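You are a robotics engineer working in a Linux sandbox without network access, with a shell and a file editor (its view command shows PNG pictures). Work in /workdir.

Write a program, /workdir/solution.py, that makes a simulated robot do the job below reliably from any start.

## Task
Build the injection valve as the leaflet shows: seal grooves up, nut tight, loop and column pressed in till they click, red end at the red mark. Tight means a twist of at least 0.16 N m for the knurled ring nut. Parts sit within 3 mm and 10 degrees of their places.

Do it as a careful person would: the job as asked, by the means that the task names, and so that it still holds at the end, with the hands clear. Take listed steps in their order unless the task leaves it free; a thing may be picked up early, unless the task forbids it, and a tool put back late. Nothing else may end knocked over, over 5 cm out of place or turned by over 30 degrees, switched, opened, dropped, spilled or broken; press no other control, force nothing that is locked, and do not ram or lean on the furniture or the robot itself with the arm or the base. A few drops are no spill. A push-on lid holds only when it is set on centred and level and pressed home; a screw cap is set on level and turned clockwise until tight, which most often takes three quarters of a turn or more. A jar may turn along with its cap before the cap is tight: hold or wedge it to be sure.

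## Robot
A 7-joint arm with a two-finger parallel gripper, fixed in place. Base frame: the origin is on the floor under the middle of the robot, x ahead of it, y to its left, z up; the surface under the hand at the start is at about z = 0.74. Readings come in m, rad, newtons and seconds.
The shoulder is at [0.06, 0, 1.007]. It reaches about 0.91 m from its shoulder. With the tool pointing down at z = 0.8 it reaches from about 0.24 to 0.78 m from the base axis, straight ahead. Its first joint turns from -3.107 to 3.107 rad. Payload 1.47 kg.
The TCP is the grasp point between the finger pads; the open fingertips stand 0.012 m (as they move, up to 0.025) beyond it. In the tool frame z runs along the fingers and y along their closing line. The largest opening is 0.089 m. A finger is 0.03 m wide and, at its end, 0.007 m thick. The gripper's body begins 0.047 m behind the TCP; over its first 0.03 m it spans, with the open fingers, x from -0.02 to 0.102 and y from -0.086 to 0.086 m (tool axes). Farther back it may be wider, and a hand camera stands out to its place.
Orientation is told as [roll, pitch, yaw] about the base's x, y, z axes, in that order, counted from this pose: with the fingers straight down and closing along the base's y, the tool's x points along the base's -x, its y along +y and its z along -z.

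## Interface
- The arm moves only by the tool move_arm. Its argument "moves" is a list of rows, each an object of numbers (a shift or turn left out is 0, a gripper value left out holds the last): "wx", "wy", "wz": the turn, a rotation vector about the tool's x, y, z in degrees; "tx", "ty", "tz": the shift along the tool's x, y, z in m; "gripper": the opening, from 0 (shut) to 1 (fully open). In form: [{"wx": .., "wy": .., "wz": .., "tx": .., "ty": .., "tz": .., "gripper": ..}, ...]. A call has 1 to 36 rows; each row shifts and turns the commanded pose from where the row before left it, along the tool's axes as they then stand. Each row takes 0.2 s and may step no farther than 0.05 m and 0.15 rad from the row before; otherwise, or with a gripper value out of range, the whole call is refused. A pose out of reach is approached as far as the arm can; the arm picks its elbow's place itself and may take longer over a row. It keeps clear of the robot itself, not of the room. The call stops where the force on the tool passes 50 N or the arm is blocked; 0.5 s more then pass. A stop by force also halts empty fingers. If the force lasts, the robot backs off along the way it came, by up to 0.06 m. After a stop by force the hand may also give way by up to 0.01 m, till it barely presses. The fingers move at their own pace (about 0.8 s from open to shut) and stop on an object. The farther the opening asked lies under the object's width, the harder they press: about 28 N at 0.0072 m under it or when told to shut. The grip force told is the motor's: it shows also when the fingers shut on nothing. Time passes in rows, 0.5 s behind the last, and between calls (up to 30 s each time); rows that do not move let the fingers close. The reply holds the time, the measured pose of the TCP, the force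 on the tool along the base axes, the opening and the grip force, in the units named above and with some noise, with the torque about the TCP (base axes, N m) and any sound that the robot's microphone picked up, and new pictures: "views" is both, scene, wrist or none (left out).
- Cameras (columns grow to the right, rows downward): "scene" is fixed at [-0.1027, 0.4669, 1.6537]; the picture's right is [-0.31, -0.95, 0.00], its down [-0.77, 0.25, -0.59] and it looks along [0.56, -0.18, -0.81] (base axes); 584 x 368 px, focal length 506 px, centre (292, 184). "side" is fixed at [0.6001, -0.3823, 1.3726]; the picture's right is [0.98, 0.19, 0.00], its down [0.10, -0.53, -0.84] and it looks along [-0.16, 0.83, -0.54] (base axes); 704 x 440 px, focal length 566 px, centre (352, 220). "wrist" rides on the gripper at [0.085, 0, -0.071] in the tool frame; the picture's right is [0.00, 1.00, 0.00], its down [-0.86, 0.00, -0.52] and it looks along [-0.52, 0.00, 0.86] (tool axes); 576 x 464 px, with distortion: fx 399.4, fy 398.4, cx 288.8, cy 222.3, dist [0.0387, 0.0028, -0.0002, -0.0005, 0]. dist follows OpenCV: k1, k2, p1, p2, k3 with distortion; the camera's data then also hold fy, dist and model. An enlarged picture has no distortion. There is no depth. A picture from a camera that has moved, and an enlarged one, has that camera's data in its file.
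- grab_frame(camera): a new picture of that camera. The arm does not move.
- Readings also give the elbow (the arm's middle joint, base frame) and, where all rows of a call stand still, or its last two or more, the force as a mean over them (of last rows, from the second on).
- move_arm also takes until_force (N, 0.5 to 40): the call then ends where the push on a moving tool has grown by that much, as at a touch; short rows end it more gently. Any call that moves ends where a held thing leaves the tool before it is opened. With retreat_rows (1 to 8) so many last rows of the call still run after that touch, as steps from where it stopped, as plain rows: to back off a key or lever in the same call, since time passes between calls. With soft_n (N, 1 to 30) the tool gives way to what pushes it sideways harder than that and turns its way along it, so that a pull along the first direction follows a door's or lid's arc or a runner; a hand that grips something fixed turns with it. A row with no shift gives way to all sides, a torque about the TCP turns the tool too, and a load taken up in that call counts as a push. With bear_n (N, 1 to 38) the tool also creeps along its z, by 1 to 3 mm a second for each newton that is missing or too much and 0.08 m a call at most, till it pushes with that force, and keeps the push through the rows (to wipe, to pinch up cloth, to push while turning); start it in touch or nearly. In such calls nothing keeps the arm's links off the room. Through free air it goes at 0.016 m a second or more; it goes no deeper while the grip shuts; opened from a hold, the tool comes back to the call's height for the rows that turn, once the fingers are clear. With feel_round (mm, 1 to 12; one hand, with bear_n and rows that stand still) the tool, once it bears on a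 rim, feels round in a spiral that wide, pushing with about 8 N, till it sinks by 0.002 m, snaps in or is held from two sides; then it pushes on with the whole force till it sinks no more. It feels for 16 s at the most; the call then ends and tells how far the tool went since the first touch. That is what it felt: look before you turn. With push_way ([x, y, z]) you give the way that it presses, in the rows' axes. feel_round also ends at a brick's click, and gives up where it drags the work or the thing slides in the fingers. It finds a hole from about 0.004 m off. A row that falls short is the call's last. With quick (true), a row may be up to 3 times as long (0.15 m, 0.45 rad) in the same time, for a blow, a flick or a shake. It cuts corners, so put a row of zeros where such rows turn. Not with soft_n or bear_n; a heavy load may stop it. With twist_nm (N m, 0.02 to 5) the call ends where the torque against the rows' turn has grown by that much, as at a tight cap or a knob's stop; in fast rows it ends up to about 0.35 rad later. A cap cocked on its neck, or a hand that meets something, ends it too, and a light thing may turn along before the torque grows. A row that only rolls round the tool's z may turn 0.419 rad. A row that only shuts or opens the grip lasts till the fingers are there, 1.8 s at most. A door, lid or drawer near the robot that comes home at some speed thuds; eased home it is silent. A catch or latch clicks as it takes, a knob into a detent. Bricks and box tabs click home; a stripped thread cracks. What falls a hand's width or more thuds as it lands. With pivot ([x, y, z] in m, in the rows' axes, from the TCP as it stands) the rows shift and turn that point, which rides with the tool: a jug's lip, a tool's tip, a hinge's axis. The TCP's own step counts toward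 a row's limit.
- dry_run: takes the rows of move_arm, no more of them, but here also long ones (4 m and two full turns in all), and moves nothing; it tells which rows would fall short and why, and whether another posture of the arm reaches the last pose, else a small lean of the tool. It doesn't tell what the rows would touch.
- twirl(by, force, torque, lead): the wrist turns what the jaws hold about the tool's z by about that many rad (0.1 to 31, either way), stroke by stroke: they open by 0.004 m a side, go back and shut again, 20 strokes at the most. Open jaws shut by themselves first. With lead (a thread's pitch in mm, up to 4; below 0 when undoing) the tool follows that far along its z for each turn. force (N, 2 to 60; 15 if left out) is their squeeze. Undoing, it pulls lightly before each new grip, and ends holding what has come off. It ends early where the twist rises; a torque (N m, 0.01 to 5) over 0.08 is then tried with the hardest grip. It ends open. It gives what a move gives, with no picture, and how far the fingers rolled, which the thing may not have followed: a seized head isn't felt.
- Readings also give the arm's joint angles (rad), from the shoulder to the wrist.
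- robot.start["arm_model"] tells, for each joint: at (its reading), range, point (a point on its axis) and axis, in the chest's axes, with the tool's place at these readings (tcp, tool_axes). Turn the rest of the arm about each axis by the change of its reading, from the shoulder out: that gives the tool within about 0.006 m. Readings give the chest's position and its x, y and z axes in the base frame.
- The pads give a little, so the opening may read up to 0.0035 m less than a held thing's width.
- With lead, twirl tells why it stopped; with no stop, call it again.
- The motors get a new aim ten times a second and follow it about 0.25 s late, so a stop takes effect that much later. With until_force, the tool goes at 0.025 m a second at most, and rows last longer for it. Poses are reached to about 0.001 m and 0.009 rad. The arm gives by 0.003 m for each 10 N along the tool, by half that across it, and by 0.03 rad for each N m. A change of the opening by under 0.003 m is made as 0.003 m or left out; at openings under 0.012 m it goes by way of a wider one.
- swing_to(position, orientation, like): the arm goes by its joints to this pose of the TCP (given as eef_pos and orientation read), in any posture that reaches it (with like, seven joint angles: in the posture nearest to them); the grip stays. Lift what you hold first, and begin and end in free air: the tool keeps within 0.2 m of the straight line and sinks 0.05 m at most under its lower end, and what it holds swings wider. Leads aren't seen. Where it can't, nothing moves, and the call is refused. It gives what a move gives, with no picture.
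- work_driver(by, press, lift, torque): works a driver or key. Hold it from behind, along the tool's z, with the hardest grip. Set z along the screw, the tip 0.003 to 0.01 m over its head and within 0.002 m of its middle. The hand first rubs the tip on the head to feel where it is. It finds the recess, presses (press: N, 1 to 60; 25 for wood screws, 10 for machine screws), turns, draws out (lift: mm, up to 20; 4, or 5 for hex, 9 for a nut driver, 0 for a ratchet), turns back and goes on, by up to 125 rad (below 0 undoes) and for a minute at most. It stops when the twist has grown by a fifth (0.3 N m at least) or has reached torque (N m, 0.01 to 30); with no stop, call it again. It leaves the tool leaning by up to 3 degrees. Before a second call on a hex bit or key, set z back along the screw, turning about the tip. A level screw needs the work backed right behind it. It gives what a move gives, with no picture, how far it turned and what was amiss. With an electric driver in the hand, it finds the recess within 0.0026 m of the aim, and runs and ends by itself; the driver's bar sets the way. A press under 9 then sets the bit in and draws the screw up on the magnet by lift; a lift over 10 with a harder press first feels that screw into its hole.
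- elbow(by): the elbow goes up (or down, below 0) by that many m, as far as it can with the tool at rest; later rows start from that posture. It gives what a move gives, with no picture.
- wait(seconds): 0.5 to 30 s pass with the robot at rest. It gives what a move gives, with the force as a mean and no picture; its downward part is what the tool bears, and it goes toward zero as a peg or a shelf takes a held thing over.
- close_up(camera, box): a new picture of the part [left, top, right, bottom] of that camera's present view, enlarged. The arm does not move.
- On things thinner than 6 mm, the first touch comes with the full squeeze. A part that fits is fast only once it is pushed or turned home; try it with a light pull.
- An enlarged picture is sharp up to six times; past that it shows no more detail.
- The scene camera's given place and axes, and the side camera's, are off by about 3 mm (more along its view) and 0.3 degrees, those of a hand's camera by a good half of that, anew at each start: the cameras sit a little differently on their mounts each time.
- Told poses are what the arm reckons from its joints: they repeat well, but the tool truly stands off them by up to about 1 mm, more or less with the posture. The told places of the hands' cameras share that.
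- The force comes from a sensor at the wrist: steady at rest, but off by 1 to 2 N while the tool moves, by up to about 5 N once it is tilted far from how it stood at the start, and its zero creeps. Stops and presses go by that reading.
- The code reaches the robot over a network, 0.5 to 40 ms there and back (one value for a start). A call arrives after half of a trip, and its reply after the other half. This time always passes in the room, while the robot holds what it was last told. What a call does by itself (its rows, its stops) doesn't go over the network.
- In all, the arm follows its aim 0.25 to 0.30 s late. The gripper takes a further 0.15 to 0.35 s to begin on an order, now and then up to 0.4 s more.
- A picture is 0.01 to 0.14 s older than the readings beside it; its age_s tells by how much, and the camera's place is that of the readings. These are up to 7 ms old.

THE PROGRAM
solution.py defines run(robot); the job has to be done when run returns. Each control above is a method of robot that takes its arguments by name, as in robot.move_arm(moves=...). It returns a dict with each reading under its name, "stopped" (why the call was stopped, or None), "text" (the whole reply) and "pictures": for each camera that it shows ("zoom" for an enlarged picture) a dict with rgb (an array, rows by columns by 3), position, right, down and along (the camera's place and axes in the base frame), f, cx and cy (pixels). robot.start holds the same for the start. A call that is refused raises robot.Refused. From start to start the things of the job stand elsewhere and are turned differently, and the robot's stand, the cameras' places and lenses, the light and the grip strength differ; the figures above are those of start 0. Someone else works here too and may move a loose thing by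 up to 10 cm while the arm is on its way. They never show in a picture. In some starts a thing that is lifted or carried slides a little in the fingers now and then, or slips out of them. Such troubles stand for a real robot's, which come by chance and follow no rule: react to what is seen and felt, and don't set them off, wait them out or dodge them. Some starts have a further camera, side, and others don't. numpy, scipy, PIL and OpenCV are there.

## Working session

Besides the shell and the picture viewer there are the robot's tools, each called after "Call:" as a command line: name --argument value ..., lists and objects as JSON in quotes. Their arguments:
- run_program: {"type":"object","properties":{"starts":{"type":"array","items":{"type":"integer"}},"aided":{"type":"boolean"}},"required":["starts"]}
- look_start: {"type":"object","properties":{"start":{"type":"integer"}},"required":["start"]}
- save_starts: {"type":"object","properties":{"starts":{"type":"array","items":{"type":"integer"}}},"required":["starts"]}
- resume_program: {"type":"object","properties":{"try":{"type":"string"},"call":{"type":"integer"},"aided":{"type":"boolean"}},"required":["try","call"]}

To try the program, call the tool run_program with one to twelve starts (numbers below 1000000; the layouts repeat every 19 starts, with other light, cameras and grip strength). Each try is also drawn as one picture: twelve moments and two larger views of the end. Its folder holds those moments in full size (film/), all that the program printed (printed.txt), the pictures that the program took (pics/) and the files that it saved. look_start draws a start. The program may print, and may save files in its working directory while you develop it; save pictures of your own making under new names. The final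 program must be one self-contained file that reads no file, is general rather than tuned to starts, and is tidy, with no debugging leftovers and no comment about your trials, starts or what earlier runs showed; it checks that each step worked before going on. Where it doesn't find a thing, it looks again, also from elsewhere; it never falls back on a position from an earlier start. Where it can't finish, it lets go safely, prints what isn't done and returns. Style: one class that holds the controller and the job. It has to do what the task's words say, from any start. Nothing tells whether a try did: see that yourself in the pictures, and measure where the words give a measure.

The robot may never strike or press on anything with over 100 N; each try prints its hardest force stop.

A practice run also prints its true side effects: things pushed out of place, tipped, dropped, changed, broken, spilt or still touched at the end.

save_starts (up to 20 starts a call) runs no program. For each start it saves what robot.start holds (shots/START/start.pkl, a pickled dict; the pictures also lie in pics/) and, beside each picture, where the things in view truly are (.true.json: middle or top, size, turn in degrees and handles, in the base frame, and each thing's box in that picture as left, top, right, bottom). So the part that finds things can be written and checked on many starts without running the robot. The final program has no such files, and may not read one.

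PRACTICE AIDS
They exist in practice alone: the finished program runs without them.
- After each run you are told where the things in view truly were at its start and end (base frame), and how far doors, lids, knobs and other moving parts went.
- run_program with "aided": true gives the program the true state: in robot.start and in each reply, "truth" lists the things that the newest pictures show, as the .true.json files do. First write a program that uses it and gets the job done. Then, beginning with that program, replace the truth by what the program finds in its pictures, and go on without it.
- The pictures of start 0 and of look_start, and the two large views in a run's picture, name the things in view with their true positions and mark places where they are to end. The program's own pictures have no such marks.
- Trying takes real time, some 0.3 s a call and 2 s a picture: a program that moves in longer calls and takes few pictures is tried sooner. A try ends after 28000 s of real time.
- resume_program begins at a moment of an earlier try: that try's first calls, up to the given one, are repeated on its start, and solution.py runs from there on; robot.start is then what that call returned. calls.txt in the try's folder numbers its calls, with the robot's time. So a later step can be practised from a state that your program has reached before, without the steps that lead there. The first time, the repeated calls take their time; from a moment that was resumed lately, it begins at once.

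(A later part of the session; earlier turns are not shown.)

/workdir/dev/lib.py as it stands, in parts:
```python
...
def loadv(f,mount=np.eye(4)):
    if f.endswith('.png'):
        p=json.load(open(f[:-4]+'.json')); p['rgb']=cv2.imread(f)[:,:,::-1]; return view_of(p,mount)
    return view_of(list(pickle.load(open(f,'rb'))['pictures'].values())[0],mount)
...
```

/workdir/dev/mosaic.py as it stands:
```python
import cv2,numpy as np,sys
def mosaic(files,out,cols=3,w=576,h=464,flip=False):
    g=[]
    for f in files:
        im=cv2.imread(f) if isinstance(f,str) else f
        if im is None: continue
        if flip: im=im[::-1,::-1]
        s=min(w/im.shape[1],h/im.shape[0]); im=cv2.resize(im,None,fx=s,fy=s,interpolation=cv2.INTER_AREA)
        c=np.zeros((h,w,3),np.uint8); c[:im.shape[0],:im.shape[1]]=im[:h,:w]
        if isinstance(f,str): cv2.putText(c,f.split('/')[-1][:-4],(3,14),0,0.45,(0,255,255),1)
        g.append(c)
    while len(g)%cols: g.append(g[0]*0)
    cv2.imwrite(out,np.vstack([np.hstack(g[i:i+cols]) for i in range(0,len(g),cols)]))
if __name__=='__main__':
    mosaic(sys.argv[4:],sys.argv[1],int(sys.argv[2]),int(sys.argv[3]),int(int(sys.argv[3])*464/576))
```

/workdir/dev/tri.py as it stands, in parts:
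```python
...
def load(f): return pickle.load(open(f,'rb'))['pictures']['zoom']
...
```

```bash
cd /workdir && ls && ls src dev runs && cat src/a_geometry.py src/b_models.py
```

```text
dev
dim_base.png
dim_bearing.png
dim_column.png
dim_loop.png
dim_nut.png
dim_ring.png
dim_rotor.png
dim_seal.png
dim_stator.png
dim_vial.png
m.png
m0.png
m1.png
m2.png
m3.png
pics
runs
s1.png
s10.png
s19.png
shots
solution.py
src
start0
dev:
base.py
dims.py
kin.py
lib.py
mosaic.py
step.py
step2.py
t1.py
tri.py
vis.py

runs:
002_start0
003_start0
004_start0
005_start0
007_start0
008_start0
008_start18
009_start38
009_start39
009_start40
009_start41
009_start42
009_start43
009_start44
009_start45
009_start46
009_start47
010_start0

src:
a_geometry.py
b_models.py
c_fit.py
"""Build the injection valve.

Every thing is found in the hand camera's pictures by fitting a model of its edges, is
measured again in the fingers, is seated under force control and is checked by sight.
Lengths are in mm, angles in rad, poses are 4 x 4 matrices in the robot's base frame.
"""
import itertools

import cv2
import numpy as np
from scipy.optimize import least_squares
from scipy.spatial.transform import Rotation

PI = np.pi
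UP = np.array([0.0, 0.0, 1.0])


# ---------------------------------------------------------------- poses

def shift(x=0.0, y=0.0, z=0.0):
    pose = np.eye(4)
    pose[:3, 3] = x, y, z
    return pose


def turn(x=0.0, y=0.0, z=0.0):
    pose = np.eye(4)
    pose[:3, :3] = cv2.Rodrigues(np.array([x, y, z], float))[0]
    return pose


def inverse(pose):
    return np.linalg.inv(pose)


def apply(pose, points):
    return np.asarray(points, float) @ pose[:3, :3].T + pose[:3, 3]


def rotation_of(pose):
    return Rotation.from_matrix(pose[:3, :3]).as_rotvec()


def angle_between(a, b):
    return np.arctan2(np.linalg.norm(np.cross(a, b)), np.dot(a, b))


def wrap(angle, period=2 * PI):
    return (angle + period / 2) % period - period / 2


def swivel(pose, rotation, pivot):
    """The pose turned about a point by a rotation vector in the outer frame."""
    return shift(*pivot) @ turn(*rotation) @ shift(*-np.asarray(pivot)) @ pose


# ---------------------------------------------------------------- the things
# An edge is a row of point and tangent.  A shape is an upright cylinder
# (x, y, radius, z0, z1) or a box (x0, x1, y0, y1, z0, z1).

def circle(radius, z, x=0.0, y=0.0, count=48, start=0.0, span=2 * PI):
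    a = start + (np.arange(count) + 0.5) * span / count
    return np.c_[x + radius * np.cos(a), y + radius * np.sin(a), z + 0 * a,
                 -np.sin(a), np.cos(a), 0 * a]


def line(a, b, count=5):
    a, b = np.array(a, float), np.array(b, float)
    along = (np.arange(count)[:, None] + 0.8) / (count + 0.6)
    return np.c_[a + along * (b - a), np.tile((b - a) / np.linalg.norm(b - a), (count, 1))]


def polygon(corners, z, count=5):
    return np.vstack([line((*corners[i - 1], z), (*corners[i], z), count)
                      for i in range(len(corners))])


def rectangle(x0, x1, y0, y1, z, count=5):
    return polygon([(x0, y0), (x1, y0), (x1, y1), (x0, y1)], z, count)


def posts(corners, z0, z1, count=5):
    return np.vstack([line((*c, z0), (*c, z1), count) for c in corners])


def within(shapes, points, grow=0.0):
    x, y, z = points[..., 0], points[..., 1], points[..., 2]
    inside = np.zeros(x.shape, bool)
    for s in shapes:
        level = (z > s[-2] - grow) & (z < s[-1] + grow)
        if len(s) == 5:
            inside |= level & ((x - s[0]) ** 2 + (y - s[1]) ** 2 < (s[2] + grow) ** 2)
        else:
            inside |= (level & (x > s[0] - grow) & (x < s[1] + grow)
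                       & (y > s[2] - grow) & (y < s[3] + grow))
    return inside


def skin(shapes, pitch=2.5):
    """Points all over the surface of the shapes."""
    def spaced(a, b):
        return np.linspace(a, b, int(np.ceil((b - a) / pitch)) + 1)

    points = []
    for s in shapes:
        if len(s) == 5:
            rings = [(s[2], z) for z in spaced(s[3], s[4])]
            rings += [(r, z) for r in spaced(0, s[2])[:-1] for z in s[3:]]
            points += [circle(r, z, s[0], s[1], int(2 * PI * r / pitch) + 2)[:, :3]
                       for r, z in rings]
        else:
            for face in range(3):
                axes = [s[2 * i:2 * i + 2] if i == face else spaced(*s[2 * i:2 * i + 2])
                        for i in range(3)]
                points.append(np.stack(np.meshgrid(*axes), -1).reshape(-1, 3))
    return np.vstack(points)


def model(solid, edges=(), marks=(), walls=(), cut=(), **more):
    """`marks` are the edges that tell how the thing is turned about its own z;
    `walls` are the cylinders whose outlines are seen."""
    edges, marks = (np.vstack([np.zeros((0, 6)), *e]) for e in (edges, marks))
    points = skin(solid)
    low, high = points.min(0), points.max(0)
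    return dict(solid=solid, cut=cut, walls=walls, marks=marks, skin=points,
                edges=edges[~within(cut, edges[:, :3], -0.15)], middle=(low + high) / 2,
                radius=np.linalg.norm(points - (low + high) / 2, axis=1).max(), **more)


BOTH = (1, -1)
NOTCHES = [(-2.03, 2.03, 17.1, 30, -1, 40), (-2.03, 2.03, -30, -17.1, -1, 40)]
HEXAGON = [(8.08 * np.cos(a), 8.08 * np.sin(a)) for a in (np.arange(6) + 0.5) * PI / 3]


def notch_edges(top):
    edges = []
    for s in BOTH:
        corners = [(-2.03, s * 21.4), (-2.03, s * 17.1), (2.03, s * 17.1), (2.03, s * 21.4)]
        edges += [line((*a, z), (*b, z), 4) for a, b in zip(corners, corners[1:]) for z in (0, top)]
        edges.append(posts(corners[::3], 0, top))
    return edges


def base_model():
    """The valve's base, from the foot of the valve body's axis; x runs towards the clips."""
    dowels = [(0, s * 19, 1.5, 72.5, 103.4) for s in BOTH]
    edges = [circle(21.15, 72.45), circle(22, 72.2), circle(8.8, 72.45, count=24),
             circle(8.3, 77.6, count=24), circle(7.53, 77.6, count=24),
             circle(6.55, 76.6, count=24), circle(15.45, 45, 100, 24, 32),
             circle(15.45, 58.2, 100, 24, 32), circle(11.55, 57, 100, 24, 32),
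             rectangle(45.2, 57.3, -36.8, -15.2, 45, 8)]
    edges += [circle(1.5, 103.4, 0, s * 19, 8) for s in BOTH]
    solid = [(-39, 139, -49, 49, 0, 44.9), (0, 0, 22, 45, 72.2), (0, 0, 8.8, 72, 77.2),
             (100, 24, 15.45, 45, 58.2)] + dowels
    for x in (80.1, 104.1):
        x0, x1 = x - 3.87, x + 3.87
        edges += [rectangle(x0, x1, -34.3, -17.7, 45, 4),
                  posts(itertools.product((x0, x1), (-34.3, -17.7)), 45, 58, 4)]
        edges += [line((side, -31.5, 51.6), (side, -20.5, 51.6), 4) for side in (x0, x1)]
        solid.append((x0, x1, -34.3, -17.7, 45, 51.6))
        for y0, y1 in ((-34.3, -31.5), (-20.5, -17.7)):
            edges.append(rectangle(x0, x1, y0, y1, 58, 2))
            solid.append((x0, x1, y0, y1, 45, 58))
    walls = [(0, s * 19, 1.5, z, z + 15) for s in BOTH for z in (73, 88)]
    return model(solid, edges, walls=walls + [(100, 24, 15.45, 45, 58)],
                 cut=[(0, 0, 6.55, 50, 90), (100, 24, 11.55, 45, 90)])


def loop_model():
    fittings = [(s * 10, 0, 4.95, 7, 20) for s in BOTH]
    pins = [(s * 10, 0, 2.5, 0, 7) for s in BOTH]
    coil = [(x - 2, x + 2, -3.7, 3.7, z - 2, z + 2) for x, z in circle(15, 0, 0, 41.5, 24)[:, :2]]
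    edges = [circle(4.95, z, s * 10, 0, 20) for s in BOTH for z in (7, 20)]
    edges += [rectangle(-5.6, 5.6, -4.3, 4.3, z) for z in (55.2, 61.5)]
    edges.append(posts(itertools.product((-5.6, 5.6), (-4.3, 4.3)), 55.2, 61.5, 3))
    return model(fittings + pins + [(-5.6, 5.6, -4.3, 4.3, 55.2, 61.5)] + coil[::2],
                 marks=edges, walls=fittings + pins)


MODELS = dict(
    base=base_model(),
    stand=model([(-57.5, 57.5, -25, 25, 0, 24)],
                [rectangle(-57.5, 57.5, -25, 25, z, 16) for z in (0, 24)]),
    bearing=model(
        [(0, 0, 14.5, 0.5, 7.5), (0, 0, 14, 0, 8)],
        [circle(r, z, count=40) for r, z in ((14, 8), (14.5, 7.5), (10.15, 8), (9.15, 7),
                                             (9.15, 1), (14.5, 0.5))],
        walls=[(0, 0, 14.5, 1, 7)], cut=[(0, 0, 9.15, -1, 9)]),
    rotor=model(
        [(0, 0, 14.5, 22.2, 31.65), (0, 0, 14.15, 22, 32), (0, 0, 6.2, 10, 22),
         (-2, 2, -5.5, 5.5, 0, 10)] + [(s * 9.5, 0, 1.75, 32, 37) for s in BOTH],
        [circle(14.15, 32), circle(14.5, 31.65), circle(14.5, 22.2), circle(6.2, 10, count=20)],
        [circle(1.75, z, s * 9.5, 0, 14) for s in BOTH for z in (32, 37)]
        + [posts(itertools.product((-1.9, 1.9), (-5.4, 5.4)), 0.5, 8, 3)],
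        [(0, 0, 14.5, 22.2, 31.6), (0, 0, 6.2, 10, 22)]
        + [(s * 9.5, 0, 1.75, 32, 37) for s in BOTH]),
    seal=model(
        [(0, 0, 14.5, 0, 8)], [circle(14.5, 8, count=64), circle(14.5, 0)],
        [circle(2.13, z, s * 9.5, 0, 18) for s in BOTH for z in (0, 8)],
        [(0, 0, 14.5, 0, 8)]),
    ring=model(
        [(0, 0, 21.45, 0, 26)],
        [circle(r, z, count=56) for r in (21.45, 15.2) for z in (0, 26)], notch_edges(26),
        [(0, 0, 21.45, 0, 26)], [(0, 0, 15.2, -1, 40)] + NOTCHES),
    stator=model(
        [(0, 0, 21.5, 0, 7), (0, 0, 16.47, 0, 22)],
        [circle(21.5, 0), circle(21.5, 7), circle(16.47, 7), circle(16.47, 22, count=64)],
        [circle(2.95, 22, s * 10, 0, 20) for s in BOTH]
        + [circle(2.95, 22, 0, s * 10, 8) for s in BOTH] + notch_edges(7),
        [(0, 0, 21.5, 0, 7), (0, 0, 16.47, 7, 22)], NOTCHES),
    nut=model(
        [(0, 0, 27.6, 0, 50)],
        [circle(27.6, 49.9, count=97), circle(27.6, 0, count=97), circle(17.2, 49.9, count=67)],
        walls=[(0, 0, 27.8, 0, 50)], cut=[(0, 0, 17.2, -1, 60), (0, 0, 22.5, -1, 45)]),
    loop=loop_model(),
    column=model(
        [(0, 0, 5, -30, 30), (0, 0, 7.5, 22.35, 35.65), (0, 0, 7.5, -35.65, -22.35)],
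        marks=[polygon(HEXAGON, s * z, 3) for s in BOTH for z in (22.35, 35.65)]
        + [posts(HEXAGON, s * 22.35, s * 35.65, 4) for s in BOTH],
        walls=[(0, 0, 5, z, z + 15) for z in (-22.5, -7.5, 7.5)]),
    vial=model(
        [(0, 0, 11, 0, 33), (0, 0, 8.5, 33, 47), (0, 0, 7.5, 33, 48)],
        [circle(11, 1), circle(11, 33), circle(8.5, 36.1), circle(8.5, 47, count=32),
         circle(7.5, 48, count=32), circle(3.9, 48, count=24)],
        walls=[(0, 0, 11, 1, 17), (0, 0, 11, 17, 33), (0, 0, 8.5, 36, 47)]),
)

FULL_OPENING = 88.9


def fingertip(opening):
    """How far the fingertips stand beyond the TCP; they swing on 55 mm links."""
    return np.sqrt(55.0 ** 2 - (opening / 2 - 9) ** 2) - 30.0


def hand_boxes(opening, shut_to=None):
    """The hand in the tool frame, with the room its fingers sweep in closing."""
    inner = (opening if shut_to is None else shut_to) / 2
    half, tip = opening / 2, max(fingertip(opening), fingertip(2 * inner))
    back = fingertip(opening)
    boxes = [(-25, 31, -52, 52, -80, -47), (-40, 40, -56, 56, -290, -80),
             (-58, -30, -18, 18, -121, -82), (72, 109, -15, 15, -101, -65),
             (30, 80, -7, 7, -130, -88)]
    for width, y0, y1, z0, z1 in ((15.8, inner, half + 7.3, back - 10, tip),
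                                  (15.8, inner, half + 14, back - 42, tip - 9),
                                  (14, inner + 2, half + 24, -60, tip - 40),
                                  (7, inner + 10, half + 50, -85, tip - 54)):
        boxes += [(-width, width, y0, y1, z0, z1), (-width, width, -y1, -y0, z0, z1)]
    return boxes


def hand_model(opening):
    return dict(solid=hand_boxes(opening)[5:], cut=(), middle=np.zeros(3), radius=120)
```

```bash
cd /workdir && cat src/c_fit.py && cat dev/lib.py dev/base.py dev/t1.py
```

```text
# ---------------------------------------------------------------- fitting models to pictures

DIRECTIONS = 8
RAY_STEPS = np.cumsum(np.linspace(0.4, 2.4, 64))


def told_camera(picture):
    axes = Rotation.from_matrix(np.c_[picture["right"], picture["down"], picture["along"]])
    return shift(*1000 * np.asarray(picture["position"])) @ turn(*axes.as_rotvec())


def view_of(picture, mount=np.eye(4)):
    """A picture without distortion, with its camera corrected by `mount`."""
    rgb, f = np.ascontiguousarray(picture["rgb"]), picture["f"]
    centre = np.array([picture["cx"], picture["cy"]], float)
    if picture.get("dist") is not None:
        lens = np.array([[f, 0, centre[0] - 0.5], [0, picture.get("fy", f), centre[1] - 0.5],
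                         [0, 0, 1]])
        plain = lens.copy()
        plain[1, 1] = f
        rgb = cv2.undistort(rgb, lens, np.asarray(picture["dist"], float), None, plain)
    told = told_camera(picture)
    return dict(rgb=rgb, f=f, centre=centre, told=told, camera=told @ mount,
                size=np.array(rgb.shape[1::-1]),
                tone=cv2.GaussianBlur(np.sqrt(rgb.astype(np.float32) / 255), (0, 0), 0.8))


def project(view, points):
    """Pixels of the points, and the mm that a pixel covers there."""
    local = (points - view["camera"][:3, 3]) @ view["camera"][:3, :3]
    scale = np.maximum(local[..., 2:], 1.0) / view["f"]
    return local[..., :2] / scale + view["centre"], scale[..., 0]


def cast(view, pixel, height):
    """Where the ray through a pixel meets a level plane."""
    ray = view["camera"][:3, :3] @ np.append((pixel - view["centre"]) / view["f"], 1)
    eye = view["camera"][:3, 3]
    return eye + ray * (height - eye[2]) / min(ray[2], -1e-3)


def in_picture(view, pixels, border=3):
    return ((pixels > border) & (pixels < view["size"] - border)).all(-1)


def hidden(points, eye, things):
    """Which of the points lie behind any of the (model, pose) things, seen from the eye."""
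    rays = eye - points
    rays /= np.linalg.norm(rays, axis=1)[:, None]
    blocked = np.zeros(len(points), bool)
    for thing, pose in things:
        offset = apply(pose, thing["middle"]) - points
        ahead = (offset * rays).sum(1)
        half = np.sqrt(np.maximum(thing["radius"] ** 2 - (offset ** 2).sum(1) + ahead ** 2, 0))
        near = np.flatnonzero(~blocked & (half > 0) & (ahead + half > 0))
        if len(near):
            steps = np.maximum(ahead - half, 0)[near, None] + RAY_STEPS * max(
                1.0, thing["radius"] / 60)
            local = (apply(inverse(pose), points[near])[:, None].astype(np.float32)
                     + ((rays[near] @ pose[:3, :3])[:, None] * steps[..., None]).astype(np.float32))
            blocked[near] = (within(thing["solid"], local, -0.1)
                             & ~within(thing["cut"], local, 0.1)).any(1)
    return blocked


def outline(thing, pose, view, others=(), only_marks=False):
    """The edges that the view shows of a thing: points, pixels, normals and mm per pixel."""
    eye = view["camera"][:3, 3]
    edges = [thing["marks"]]
    if not only_marks:
        edges.append(thing["edges"])
        ex, ey, _ = apply(inverse(pose), eye)
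        for x, y, radius, z0, z1 in thing["walls"]:
            facing = np.arctan2(ey - y, ex - x)
            aside = np.arccos(min(radius / max(np.hypot(ex - x, ey - y), 1e-6), 1))
            edges.append(posts([(x + radius * np.cos(a), y + radius * np.sin(a))
                                for a in (facing - aside, facing + aside)], z0, z1,
                               int(np.clip((z1 - z0) / 1.5, 3, 12))))
    edges = np.vstack(edges)
    points = apply(pose, edges[:, :3])
    pixels, scale = project(view, points)
    tangents = (project(view, points + 0.1 * edges[:, 3:] @ pose[:3, :3].T)[0] - pixels)
    length = np.linalg.norm(tangents, axis=1)
    seen = in_picture(view, pixels) & (length * scale > 0.025)
    seen[seen] = ~hidden(points[seen], eye, [(thing, pose), *others])
    normals = tangents[seen][:, ::-1] * [-1, 1] / length[seen, None]
    return points[seen], pixels[seen], normals, scale[seen]


def edge_distances(view):
    """For each of several directions, every pixel's distance to an edge running that way."""
    if "distances" not in view:
        gx, gy = (cv2.Sobel(view["tone"], -1, *order, scale=1 / 8) for order in ((1, 0), (0, 1)))
        xx, xy, yy = ((a * b).sum(2) for a, b in ((gx, gx), (gx, gy), (gy, gy)))
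        way = 0.5 * np.arctan2(2 * xy, xx - yy)
        strength = np.sqrt(0.5 * (xx + yy + np.hypot(xx - yy, 2 * xy)))
        view["floor"] = floor = max(0.006, 2.6 * float(np.median(strength)))
        dx, dy = ((strength * f(way) * 2e4).astype(np.int16) for f in (np.cos, np.sin))
        found = cv2.Canny(dx, dy, floor * 2e4, floor * 4e4, L2gradient=True) > 0
        view["distances"] = np.stack([cv2.distanceTransform(
            (~(found & (abs(wrap(way - k * PI / DIRECTIONS, PI)) < 0.36))).astype(np.uint8),
            cv2.DIST_L2, 3) for k in range(DIRECTIONS)])
    return view["distances"]


def edge_match(view, pixels, normals, blur):
    """From 0 to 1 for each pixel: how near it is to an edge that runs its way."""
    way = np.round(np.arctan2(normals[:, 1], normals[:, 0]) * DIRECTIONS / PI).astype(int)
    at = np.clip(pixels.astype(np.int32), 0, view["size"] - 1)
    distance = edge_distances(view)[way % DIRECTIONS, at[..., 1], at[..., 0]]
    return 1 / (1 + (distance / blur) ** 2)


def sweep(thing, pose, view, reach, axes=np.eye(3)[:2], others=()):
    """Slide the thing along two axes to where its edges match best: (score, pose)."""
    points, pixels, normals, scale = outline(thing, pose, view, others)
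    if len(points) < 15:
        return 0.0, pose
    pick = slice(None, None, 1 + len(points) // 200)
    points, pixels, normals, scale = points[pick], pixels[pick], normals[pick], scale[pick]
    rates = np.stack([project(view, points + axis)[0] - pixels for axis in axes])
    best, pitch = np.zeros(2), max(0.7, reach / 16)
    for span, step in ((reach, pitch), (pitch, pitch / 3)):
        ticks = np.arange(-round(span / step), round(span / step) + 1) * step
        moves = best + np.stack(np.meshgrid(ticks, ticks), -1).reshape(-1, 2)
        scores = edge_match(view, pixels + np.tensordot(moves, rates, 1), normals,
                            np.maximum(max(0.7 * step, 0.45) / scale, 1.0)).mean(1)
        best = moves[scores.argmax()]
    return scores.max(), shift(*best @ axes) @ pose


def spin(thing, pose, view, angles, others=()):
    """Turn the thing about its own axis to where its marks match best."""
    def score(angle):
        _, pixels, normals, scale = outline(thing, pose @ turn(z=angle), view, others, True)
        return (edge_match(view, pixels, normals, np.maximum(0.4 / scale, 1)) - 0.3).sum()

    return pose @ turn(z=max(angles, key=score))


def edge_offsets(view, pixels, normals, scale, reach):
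    """Along each normal: the offsets (mm) and strengths of the picture's clearest edges."""
    edge_distances(view)
    steps = np.arange(-(int(reach / np.median(scale)) + 4), int(reach / np.median(scale)) + 5.0)
    across = pixels[:, None] + steps[:, None] * normals[:, None] - 0.5
    tangents = (normals[:, ::-1] * [1, -1])[:, None]
    profile = sum(cv2.remap(view["tone"], (across + k * tangents).astype(np.float32), None,
                            cv2.INTER_LINEAR, borderMode=cv2.BORDER_REPLICATE)
                  for k in (-1.5, 0, 1.5)) / 3
    slope = np.linalg.norm(profile[:, 2:] - profile[:, :-2], axis=2) / 2
    before, here, after = slope[:, :-2], slope[:, 1:-1], slope[:, 2:]
    peaks = np.where((here >= before) & (here > after) & (here > view["floor"]), here, 0)
    offsets = steps[2:-2] + 0.5 * (before - after) / np.minimum(before - 2 * here + after, -1e-9)
    order = np.argsort(-peaks, axis=1)[:, :5]
    peaks = np.take_along_axis(peaks, order, 1)
    offsets = np.take_along_axis(offsets, order, 1) * scale[:, None]
    return np.where(peaks > 0, offsets, 99.0), np.minimum(peaks / (3 * view["floor"]), 1)


def polish(thing, pose, views, doubt, axes=np.eye(3), others=(), rough=0.0):
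    """Refine a pose that is nearly right, from many small trial offsets.

    `doubt` tells how far it may be off: three shifts along and three turns about the columns
    of `axes`.  Gives the pose, the share of its edges that were found, and those edges.
    """
    doubt = np.maximum(np.asarray(doubt, float), 1e-6)
    moved, share, matches = np.zeros(6), 0.0, []
    random = np.random.default_rng(0)
    for reach, starts in ((2.2, 40), (1.2, 24), (0.6, 1)):
        pivot = apply(pose, thing["middle"])
        sights = [outline(thing, pose, view, others) for view in views]
        sights = [(view, *sight) for view, sight in zip(views, sights) if len(sight[0])]
        if sum(len(sight[1]) for sight in sights) < 15:
            return pose, 0.0, []
        rates, offsets, strengths = [], [], []
        for view, points, pixels, normals, scale in sights:
            motions = [*axes.T, *(np.cross(axis, points - pivot) / 30 for axis in axes.T)]
            rates.append(np.stack([((project(view, points + 0.1 * m)[0] - pixels) * normals).sum(1)
                                   * scale * 10 for m in motions], 1) * [1, 1, 1, 30, 30, 30])
            found = edge_offsets(view, pixels, normals, scale, reach + rough)
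            offsets.append(found[0])
            strengths.append(found[1])
        rates, offsets, strengths = np.vstack(rates) * doubt, np.vstack(offsets), np.vstack(strengths)
        fine = np.maximum(0.08 + rough, 0.45 * np.concatenate([sight[4] for sight in sights]))
        # Trial offsets are drawn so that they move the outline about equally in all ways.
        spread = np.linalg.inv(rates.T @ rates / len(rates) / (reach / 7) ** 2 + np.eye(6))
        trials = random.standard_normal((starts, 6)) @ np.linalg.cholesky(spread).T
        trials[0] = 0
        for width in (3, 3, 2, 2, 1.5, 1, 1, 1):
            errors = offsets - (trials @ rates.T)[..., None]
            fits = strengths / (1 + (errors / (width * fine[:, None])) ** 2)
            nearest = fits.argmax(2)[..., None]
            errors, fits = (np.take_along_axis(a, nearest, 2)[..., 0] for a in (errors, fits))
            weights = fits ** 2 / (width * fine) ** 2 / 4
            normal = (rates.T * weights[:, None]) @ rates + np.eye(6)
            pull = (weights * errors) @ rates - trials - moved
            trials = trials + np.linalg.solve(normal, pull[..., None])[..., 0]
        best = (fits.sum(1) / 4 - ((trials + moved) ** 2).sum(1)).argmax()
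        moved += trials[best]
        step = trials[best] * doubt
        good = abs(errors[best]) < 2 * fine
        share, matches, at = good.mean(), [], 0
        for view, points, pixels, normals, scale in sights:
            rows = slice(at, at + len(points))
            at += len(points)
            hit = np.take_along_axis(offsets[rows], nearest[best, rows], 1) / scale[:, None]
            keep = good[rows]
            matches.append((view, apply(inverse(pose), points[keep]),
                            (pixels + hit * normals)[keep], normals[keep]))
        pose = shift(*axes @ step[:3]) @ swivel(pose, axes @ step[3:], pivot)
    return pose, share, matches


def calibrate(pose, sights):
    """The hand camera's mounting error and a fixed thing's pose, from its edges as matched
    from several stations.  Each station may be a little off as well."""
    def unpack(x):
        return shift(*x[:3]) @ turn(*x[3:6]), shift(*x[6:9]) @ pose @ turn(z=x[9])

    def errors(x):
        mount, thing = unpack(x)
        out = [x[:3] / 2.0, x[3:6] / 0.004]
        for slack, matches in zip(x[10:].reshape(-1, 6), sights):
            out += [slack[:3] / 0.25, slack[3:] / 0.0006]
            for view, points, pixels, normals in matches:
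                camera = view["told"] @ mount @ shift(*slack[:3]) @ turn(*slack[3:])
                seen, scale = project(dict(view, camera=camera), apply(thing, points))
                out.append(((seen - pixels) * normals).sum(1) * scale / 0.3)
        return np.concatenate(out)

    return unpack(least_squares(errors, np.zeros(10 + 6 * len(sights)), x_scale="jac").x)


import sys,glob,pickle,json,time,os
sys.path.insert(0,'/workdir/dev')
from mosaic import mosaic
exec(''.join(open(f).read() for f in sorted(glob.glob('/workdir/src/*.py'))))
def loadv(f,mount=np.eye(4)):
    if f.endswith('.png'):
        p=json.load(open(f[:-4]+'.json')); p['rgb']=cv2.imread(f)[:,:,::-1]; return view_of(p,mount)
    return view_of(list(pickle.load(open(f,'rb'))['pictures'].values())[0],mount)
def overlay(view,things,S=1,others=()):
    im=cv2.resize(view['rgb'][:,:,::-1],None,fx=S,fy=S)
    for th,pose in things:
        for u,v in outline(th,pose,view,others)[1]: cv2.circle(im,(int((u*S-.5)*16),int((v*S-.5)*16)),16,(0,0,255),-1,cv2.LINE_AA,4)
    return im
def yaw(p): return np.degrees(np.arctan2(p[1,0],p[0,0]))
np.set_printoptions(suppress=True,precision=2,linewidth=200)
import numpy as np, cv2, pickle, json
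from scipy.spatial.transform import Rotation as Rot
R0=np.diag([-1.,1,-1])
def rmat(o): return Rot.from_euler('xyz',o).as_matrix()@R0
def down(yaw,pitch=0): return Rot.from_euler('z',yaw).as_matrix()@Rot.from_euler('y',pitch).as_matrix()@R0
class Arm:
    def __init__(s,robot):
        s.r=robot; s.last=robot.start
        s.p=np.array(s.last['eef_pos']); s.R=rmat(s.last['orientation']); s.n=0
    def rows(s,p,R,step=0.045,turn=0.14):
        p=np.array(p,float)
        rv=Rot.from_matrix(s.R.T@R).as_rotvec()
        n=max(1,int(np.ceil(max(np.linalg.norm(p-s.p)/step,np.linalg.norm(rv)/turn))))
        out=[];Rc=s.R
        for i in range(n):
            t=Rc.T@(p-s.p)/n; w=np.degrees(rv/n)
            out.append(dict(tx=t[0],ty=t[1],tz=t[2],wx=w[0],wy=w[1],wz=w[2]))
            Rc=Rc@Rot.from_rotvec(rv/n).as_matrix()
        return [{k:float(v) for k,v in r.items()} for r in out]
    def go(s,p,R=None,g=None,step=0.045,**kw):
        R=s.R if R is None else R
        rows=s.rows(p,R,step)
        if g is not None: rows[0]['gripper']=g
        for i in range(0,len(rows),36):
            s.last=s.r.move_arm(moves=rows[i:i+36],**kw)
        s.p=np.array(p,float); s.R=R
        if s.last['stopped'] or np.linalg.norm(np.array(s.last['eef_pos'])-s.p)>0.004:
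            print(s.last['text']); s.p=np.array(s.last['eef_pos']); s.R=rmat(s.last['orientation'])
        print('go',np.round(p,4),s.last['eef_pos'],s.last['orientation'],s.last['stopped'],s.last['ft_force'],s.last['width'])
        return s.last
    def save(s,name,rep):
        for c,p in rep['pictures'].items():
            cv2.imwrite(f'{name}_{c}.png',p['rgb'][:,:,::-1])
        pickle.dump(rep,open(f'{name}.pkl','wb'))
CAM=np.array([0.085,0,-0.071]); 
def proj(pic,P):
    d=np.array(P)-pic['position']; z=d@pic['along']
    x=d@pic['right']/z; y=d@pic['down']/z
    if 'dist' in pic:
        r2=x*x+y*y; k=1+pic['dist'][0]*r2+pic['dist'][1]*r2*r2; x*=k; y*=k
    return np.array([pic['cx']+pic['f']*x,pic['cy']+pic.get('fy',pic['f'])*y]),z
def zoom(a,pic,P,size,name):
    uv,z=proj(pic,P); h=size/2/z*pic['f']; 
    box=[uv[0]-h*576/464,uv[1]-h,uv[0]+h*576/464,uv[1]+h]
    r=a.r.close_up(camera='wrist',box=[int(round(min(max(b,0),m))) for b,m in zip(box,[576,464,576,464])]); a.save(name,r); return r
def rodr(a,q):
    K=np.array([[0,-a[2],a[1]],[a[2],0,-a[0]],[-a[1],a[0],0]]); return np.eye(3)+np.sin(q)*K+(1-np.cos(q))*K@K
class Kin:
    def __init__(s,start):
        m=start['arm_model']; s.q0=np.array(m['at']); c=np.array(start['chest position'])
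        s.P=np.array(m['point'])+c; s.A=np.array(m['axis']); s.A/=np.linalg.norm(s.A,axis=1)[:,None]
        s.tcp=np.array(m['tcp'])+c; s.Rt=np.array(m['tool_axes']).T; s.rng=np.array(m['range'])
    def fk(s,q):
        R=np.eye(3);t=np.zeros(3);P=[];A=[]
        for i in range(7):
            P.append(R@s.P[i]+t);A.append(R@s.A[i]);Ri=rodr(s.A[i],q[i]-s.q0[i]);t=t+R@(s.P[i]-Ri@s.P[i]);R=R@Ri
        p=R@s.tcp+t;P=np.array(P);A=np.array(A)
        return p,R@s.Rt,np.vstack([np.cross(A,p-P).T,A.T])
    def ik(s,p,R):
        az=np.arctan2(p[1],p[0]-s.P[0,0]); q=np.array([az,0.4,0,1.4,0,1.34,0.])
        _,Rq,_=s.fk(q); x=Rq.T@R[:,0]; q[6]=np.arctan2(x[1],x[0])
        for it in range(80):
            pq,Rq,J=s.fk(q); e=np.r_[p-pq,0.3*Rot.from_matrix(R@Rq.T).as_rotvec()]; J=J*np.array([1,1,1,.3,.3,.3])[:,None]; J[:,2]=0
            if np.linalg.norm(e)<1e-4: 
                q[6]=(q[6]+np.pi)%(2*np.pi)-np.pi
                return q if np.all(q>s.rng[:,0]+0.03) and np.all(q<s.rng[:,1]-0.03) else None
            dq=J.T@np.linalg.solve(J@J.T+1e-4*np.eye(6),e); q=q+dq*min(1,0.4/np.abs(dq).max()); q[3]=max(q[3],0.45)
        return None
def swing(a,k,p,R):
    q=k.ik(np.array(p),R)
    if q is None: print('no ik',p); return False
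    try: a.last=a.r.swing_to(position=[float(x) for x in p],orientation=[float(x) for x in Rot.from_matrix(R@R0.T).as_euler('xyz')],like=[float(x) for x in q])
    except a.r.Refused as e: print('refused',e); return False
    a.p=np.array(p,float);a.R=R
    print('swing',np.round(p,4),a.last['t'],np.round((np.array(a.last['eef_pos'])-p)*1000,1),np.round(Rot.from_matrix(rmat(a.last['orientation'])@R.T).as_rotvec(),3),np.round(q,2),a.last['joint angles'],a.last['stopped'])
    return True
def view(P,dist,az,elev):
    # camera at azimuth az from P, looking down by elev
    R=down(az+np.pi,elev-np.radians(59)); c=np.array(P)+dist*np.array([np.cos(az)*np.cos(elev),np.sin(az)*np.cos(elev),np.sin(elev)])
    return c-R@CAM,R
from lib import *
m0=shift(1.1,1.3,-.3)@turn(-.004,-.001,0); m18=shift(-1.7,-.35,1.4)@turn(-.0017,-.0005,-.002)
rng=np.random.default_rng(1)
for name,pat,pos,y,mt in [('bearing','008_start18/thrust_bearing_',(427.5,102.4,740),0,m18),('seal','008_start18/rotor_seal_',(449.6,380.2,740.8),144.9,m18),('ring','008_start0/stator_ring_',(353.06,365.9,740),87.2,m0),('stator','008_start0/stator_?.',(299,424.2,740),-48.25,m0),('rotor','008_start18/rotor_shaft_',(382.8,180.3,740.1),-99.4,m18),('vial','008_start18/waste_vial_',(698.3,32.6,741.5),0,m18),('nut','008_start18/knurled_ring_nut_',(483,2.9,740.4),0,m18),('loop','008_start0/sample_loop_',(472.3,605.4,756),-21.8,m0),('base','008_start0/step_[0-4].',(393.06,469.4,740),-45.1,m0),('base','008_start0/b[ao]*_[1-4].',(393.06,469.4,740),-45.1,m0)]:
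    out=[];t=time.time()
    for f in sorted(glob.glob('runs/'+pat+'*pkl')):
        v=loadv(f,mt); th=MODELS[name]; true=shift(*pos)@turn(z=np.radians(y))
        if v['camera'][2,2]>-.7: continue
        p=shift(*rng.uniform(-5,5,2))@true@turn(z=rng.uniform(-1,1)*(1.5 if name not in('base','loop') else .02))
        s,p=sweep(th,p,v,8)
        if name in('seal','ring','stator','rotor'): p=spin(th,p,v,np.arange(0,PI,.05))
        p,q,_=polish(th,p,[v],[2,2,3,0,0,.05],rough=.2*(name=='nut'))
        print(name,round(s,2),round(q,2),p[:3,3]-pos,round(wrap(yaw(p)-y,180),2) if len(th['marks']) or name=='base' else '',end=' | ')
    print('\n  t',round(time.time()-t,2))
```

View /workdir/start0/pics/000_scene.png

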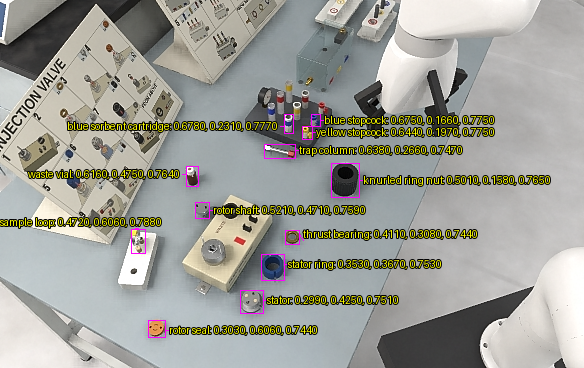

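```bash
cd /workdir && cat dev/mosaic.py; ls runs/009_start38 runs/009_start38/pics; cat runs/009_start38/truth.json | head -c 3000; python3 -c "
import pickle
d=pickle.load(open('shots/0/start.pkl','rb'));print(d.keys());print(d['arm_model'])"
```

```text
import cv2,numpy as np,sys
def mosaic(files,out,cols=3,w=576,h=464,flip=False):
    g=[]
    for f in files:
        im=cv2.imread(f) if isinstance(f,str) else f
        if im is None: continue
        if flip: im=im[::-1,::-1]
        s=min(w/im.shape[1],h/im.shape[0]); im=cv2.resize(im,None,fx=s,fy=s,interpolation=cv2.INTER_AREA)
        c=np.zeros((h,w,3),np.uint8); c[:im.shape[0],:im.shape[1]]=im[:h,:w]
        if isinstance(f,str): cv2.putText(c,f.split('/')[-1][:-4],(3,14),0,0.45,(0,255,255),1)
        g.append(c)
    while len(g)%cols: g.append(g[0]*0)
    cv2.imwrite(out,np.vstack([np.hstack(g[i:i+cols]) for i in range(0,len(g),cols)]))
if __name__=='__main__':
    mosaic(sys.argv[4:],sys.argv[1],int(sys.argv[2]),int(sys.argv[3]),int(int(sys.argv[3])*464/576))
runs/009_start38:
calls.txt
film
film.png
hand0.pkl
hand0_zoom.png
hand1.pkl
hand1_zoom.png
hand2.pkl
hand2_zoom.png
pics
printed.txt
solution.py
truth.json
v0.pkl
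v0_0.pkl
v0_1.pkl
v0_2.pkl
v0_3.pkl
v1.pkl
v1_0.pkl
v1_1.pkl
v1_2.pkl
v1_3.pkl
v2.pkl
v2_0.pkl
v2_1.pkl
v2_2.pkl
v2_3.pkl

runs/009_start38/pics:
000_scene.json
000_scene.png
000_side.json
000_side.png
000_wrist.json
000_wrist.png
003_wrist.json
003_wrist.png
004_zoom.json
004_zoom.png
005_zoom.json
005_zoom.png
006_zoom.json
006_zoom.png
007_zoom.json
007_zoom.png
010_wrist.json
010_wrist.png
011_zoom.json
011_zoom.png
012_zoom.json
012_zoom.png
013_zoom.json
013_zoom.png
014_zoom.json
014_zoom.png
016_wrist.json
016_wrist.png
017_zoom.json
017_zoom.png
018_zoom.json
018_zoom.png
019_zoom.json
019_zoom.png
020_zoom.json
020_zoom.png
022_scene.json
022_scene.png
022_wrist.json
022_wrist.png
023_zoom.json
023_zoom.png
025_scene.json
025_scene.png
025_wrist.json
025_wrist.png
026_zoom.json
026_zoom.png
028_scene.json
028_scene.png
028_wrist.json
028_wrist.png
029_zoom.json
029_zoom.png
{"thrust bearing": {"name": "thrust bearing", "centre": [0.411, 0.308, 0.744], "size": [0.029, 0.029, 0.008], "yaw": 45.0, "tilt": 0, "foot_top_z": [0.74, 0.748]}, "rotor shaft": {"name": "rotor shaft", "centre": [0.521, 0.471, 0.759], "size": [0.029, 0.029, 0.038], "yaw": -120.0, "tilt": 0, "foot_top_z": [0.74, 0.778]}, "rotor seal": {"name": "rotor seal", "centre": [0.303, 0.606, 0.744], "size": [0.029, 0.029, 0.008], "yaw": 69.0, "tilt": 0, "foot_top_z": [0.74, 0.748]}, "stator ring": {"name": "stator ring", "centre": [0.353, 0.367, 0.753], "size": [0.043, 0.042, 0.026], "yaw": 87.0, "tilt": 0, "foot_top_z": [0.74, 0.766]}, "stator": {"name": "stator", "centre": [0.299, 0.425, 0.751], "size": [0.043, 0.042, 0.022], "yaw": -48.0, "tilt": 0, "foot_top_z": [0.74, 0.762]}, "waste vial": {"name": "waste vial", "centre": [0.616, 0.475, 0.764], "size": [0.022, 0.022, 0.048], "yaw": -150.0, "tilt":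 0, "foot_top_z": [0.74, 0.788]}, "knurled ring nut": {"name": "knurled ring nut", "centre": [0.501, 0.158, 0.765], "size": [0.056, 0.056, 0.05], "yaw": -86.0, "tilt": 0, "foot_top_z": [0.74, 0.79]}, "sample loop": {"name": "sample loop", "centre": [0.472, 0.606, 0.788], "size": [0.034, 0.01, 0.062], "yaw": -22.0, "tilt": 0, "foot_top_z": [0.757, 0.819]}, "trap column": {"name": "trap column", "centre": [0.638, 0.266, 0.747], "size": [0.072, 0.016, 0.014], "yaw": 54.0, "tilt": 0, "foot_top_z": [0.74, 0.754]}, "red stopcock": {"name": "red stopcock", "centre": [0.706, 0.135, 0.775], "size": [0.014, 0.023, 0.035], "yaw": -45.0, "tilt": 0, "foot_top_z": [0.758, 0.793]}, "blue stopcock": {"name": "blue stopcock", "centre": [0.675, 0.166, 0.775], "size": [0.014, 0.023, 0.035], "yaw": -45.0, "tilt": 0, "foot_top_z": [0.758, 0.793]}, "red sorbent cartridge": {"name": "red sorbent cartridge", "centre": [0.74, 0.169, 0.777], "size": [0.015, 0.015, 0.066], "yaw": -45.0, "tilt": 0, "foot_top_z": [0.744, 0.81]}, "yellow stopcock": {"name": "yellow stopcock", "centre": [0.644, 0.197, 0.775], "size": [0.014, 0.023, 0.035], "yaw": -45.0, "tilt": 0, "foot_top_z": [0.758, 0.793]}, "yellow sorbent cartridge": {"name": "yellow sorbent cartridge", "centre": [0.709, 0.2, 0.777], "size": [0.015, 0.015, 0.066], "yaw": -45.0, "tilt": 0, "foot_top_z": [0.744, 0.81]}, "yellow fraction tube": {"name": "yellow fraction tube", "centre": [0.771, 0.2, 0.789], "size": [0.016, 0.016, 0.075], "yaw": -45.0, "tilt": 0, "foot_top_z": [0.752, 0.827]}, "blue sorbent cartridge": {"name": "blue sorbent cartridge", "centre": [0.678, 0.231, 0.777], "size": [0.015, 0.015, 0.066], "yaw": -45.0, "tilt": 0, "foot_top_z": [0.744, 0.81]}, "blue fraction tube": {"name": "blue fraction tube", "centre": [0.709, 0.262, 0.789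], "size": [0.016, 0.016, 0.075], "yaw": -45.0, "tilt": 0, "foot_top_z": [0.752, 0.827]}, "red fraction tube": {"name": "red fraction tube", "centre": [0.74, 0.231, 0.789], "size": [0.016, 0.016, 0.075], "yaw": -45.0, "tilt": 0, "foot_top_z": [0.752, 0.827]}, "vacuum gauge": {"name": "vacuudict_keys(['stopped', 'text', 't', 'eef_pos', 'orientation', 'ft_force', 'torque', 'width', 'finger_force', 'joint angles', 'elbow', 'chest position', 'chest axes', 'pictures', 'arm_model'])
{'at': [1.19747, -0.59062, -0.54838, 2.14501, -0.29531, 1.52036, -2.39616], 'range': [[-3.05433, 3.05433], [-2.02458, 2.05949], [-3.05433, 3.05433], [-0.05236, 3.15905], [-3.05433, 3.05433], [-1.65806, 3.10669], [-3.05433, 3.05433]], 'point': [[0.06, 0.0, 0.0], [0.06, 0.0, 0.0], [0.0005, -0.1519, 0.2434], [0.0395, -0.1273, 0.2683], [0.3093, 0.0903, 0.3245], [0.3093, 0.0903, 0.3245], [0.3652, 0.1417, 0.2274]], 'axis': [[0.0, 0.0, 1.0], [-0.9311, 0.3647, 0.0], [-0.2031, -0.5186, 0.8305], [-0.6367, 0.7144, 0.2903], [0.7349, 0.6762, -0.052], [-0.6771, 0.7359, -0.0004], [-0.0009, -0.0014, -1.0]], 'slides': [False, False, False, False, False, False, False], 'tcp': [0.365, 0.1415, 0.0776], 'tool_axes': [[-1.0, 0.0016, 0.0009], [0.0016, 1.0, -0.0014], [-0.0009, -0.0014, -1.0]]}
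```

```bash
cd /workdir && python3 - <<'E'
import sys; sys.path.insert(0,'dev')
from lib import *
ims=[]
for s in (38,40,42):
    for i in range(3):
        ims.append(loadv(f'runs/009_start{s}/v{i}.pkl')['rgb'][:,:,::-1])
rows=[np.hstack(ims[i*3:i*3+3]) for i in range(3)]
cv2.imwrite('m.png',np.vstack(rows))
E
```

```text
(no output)
```

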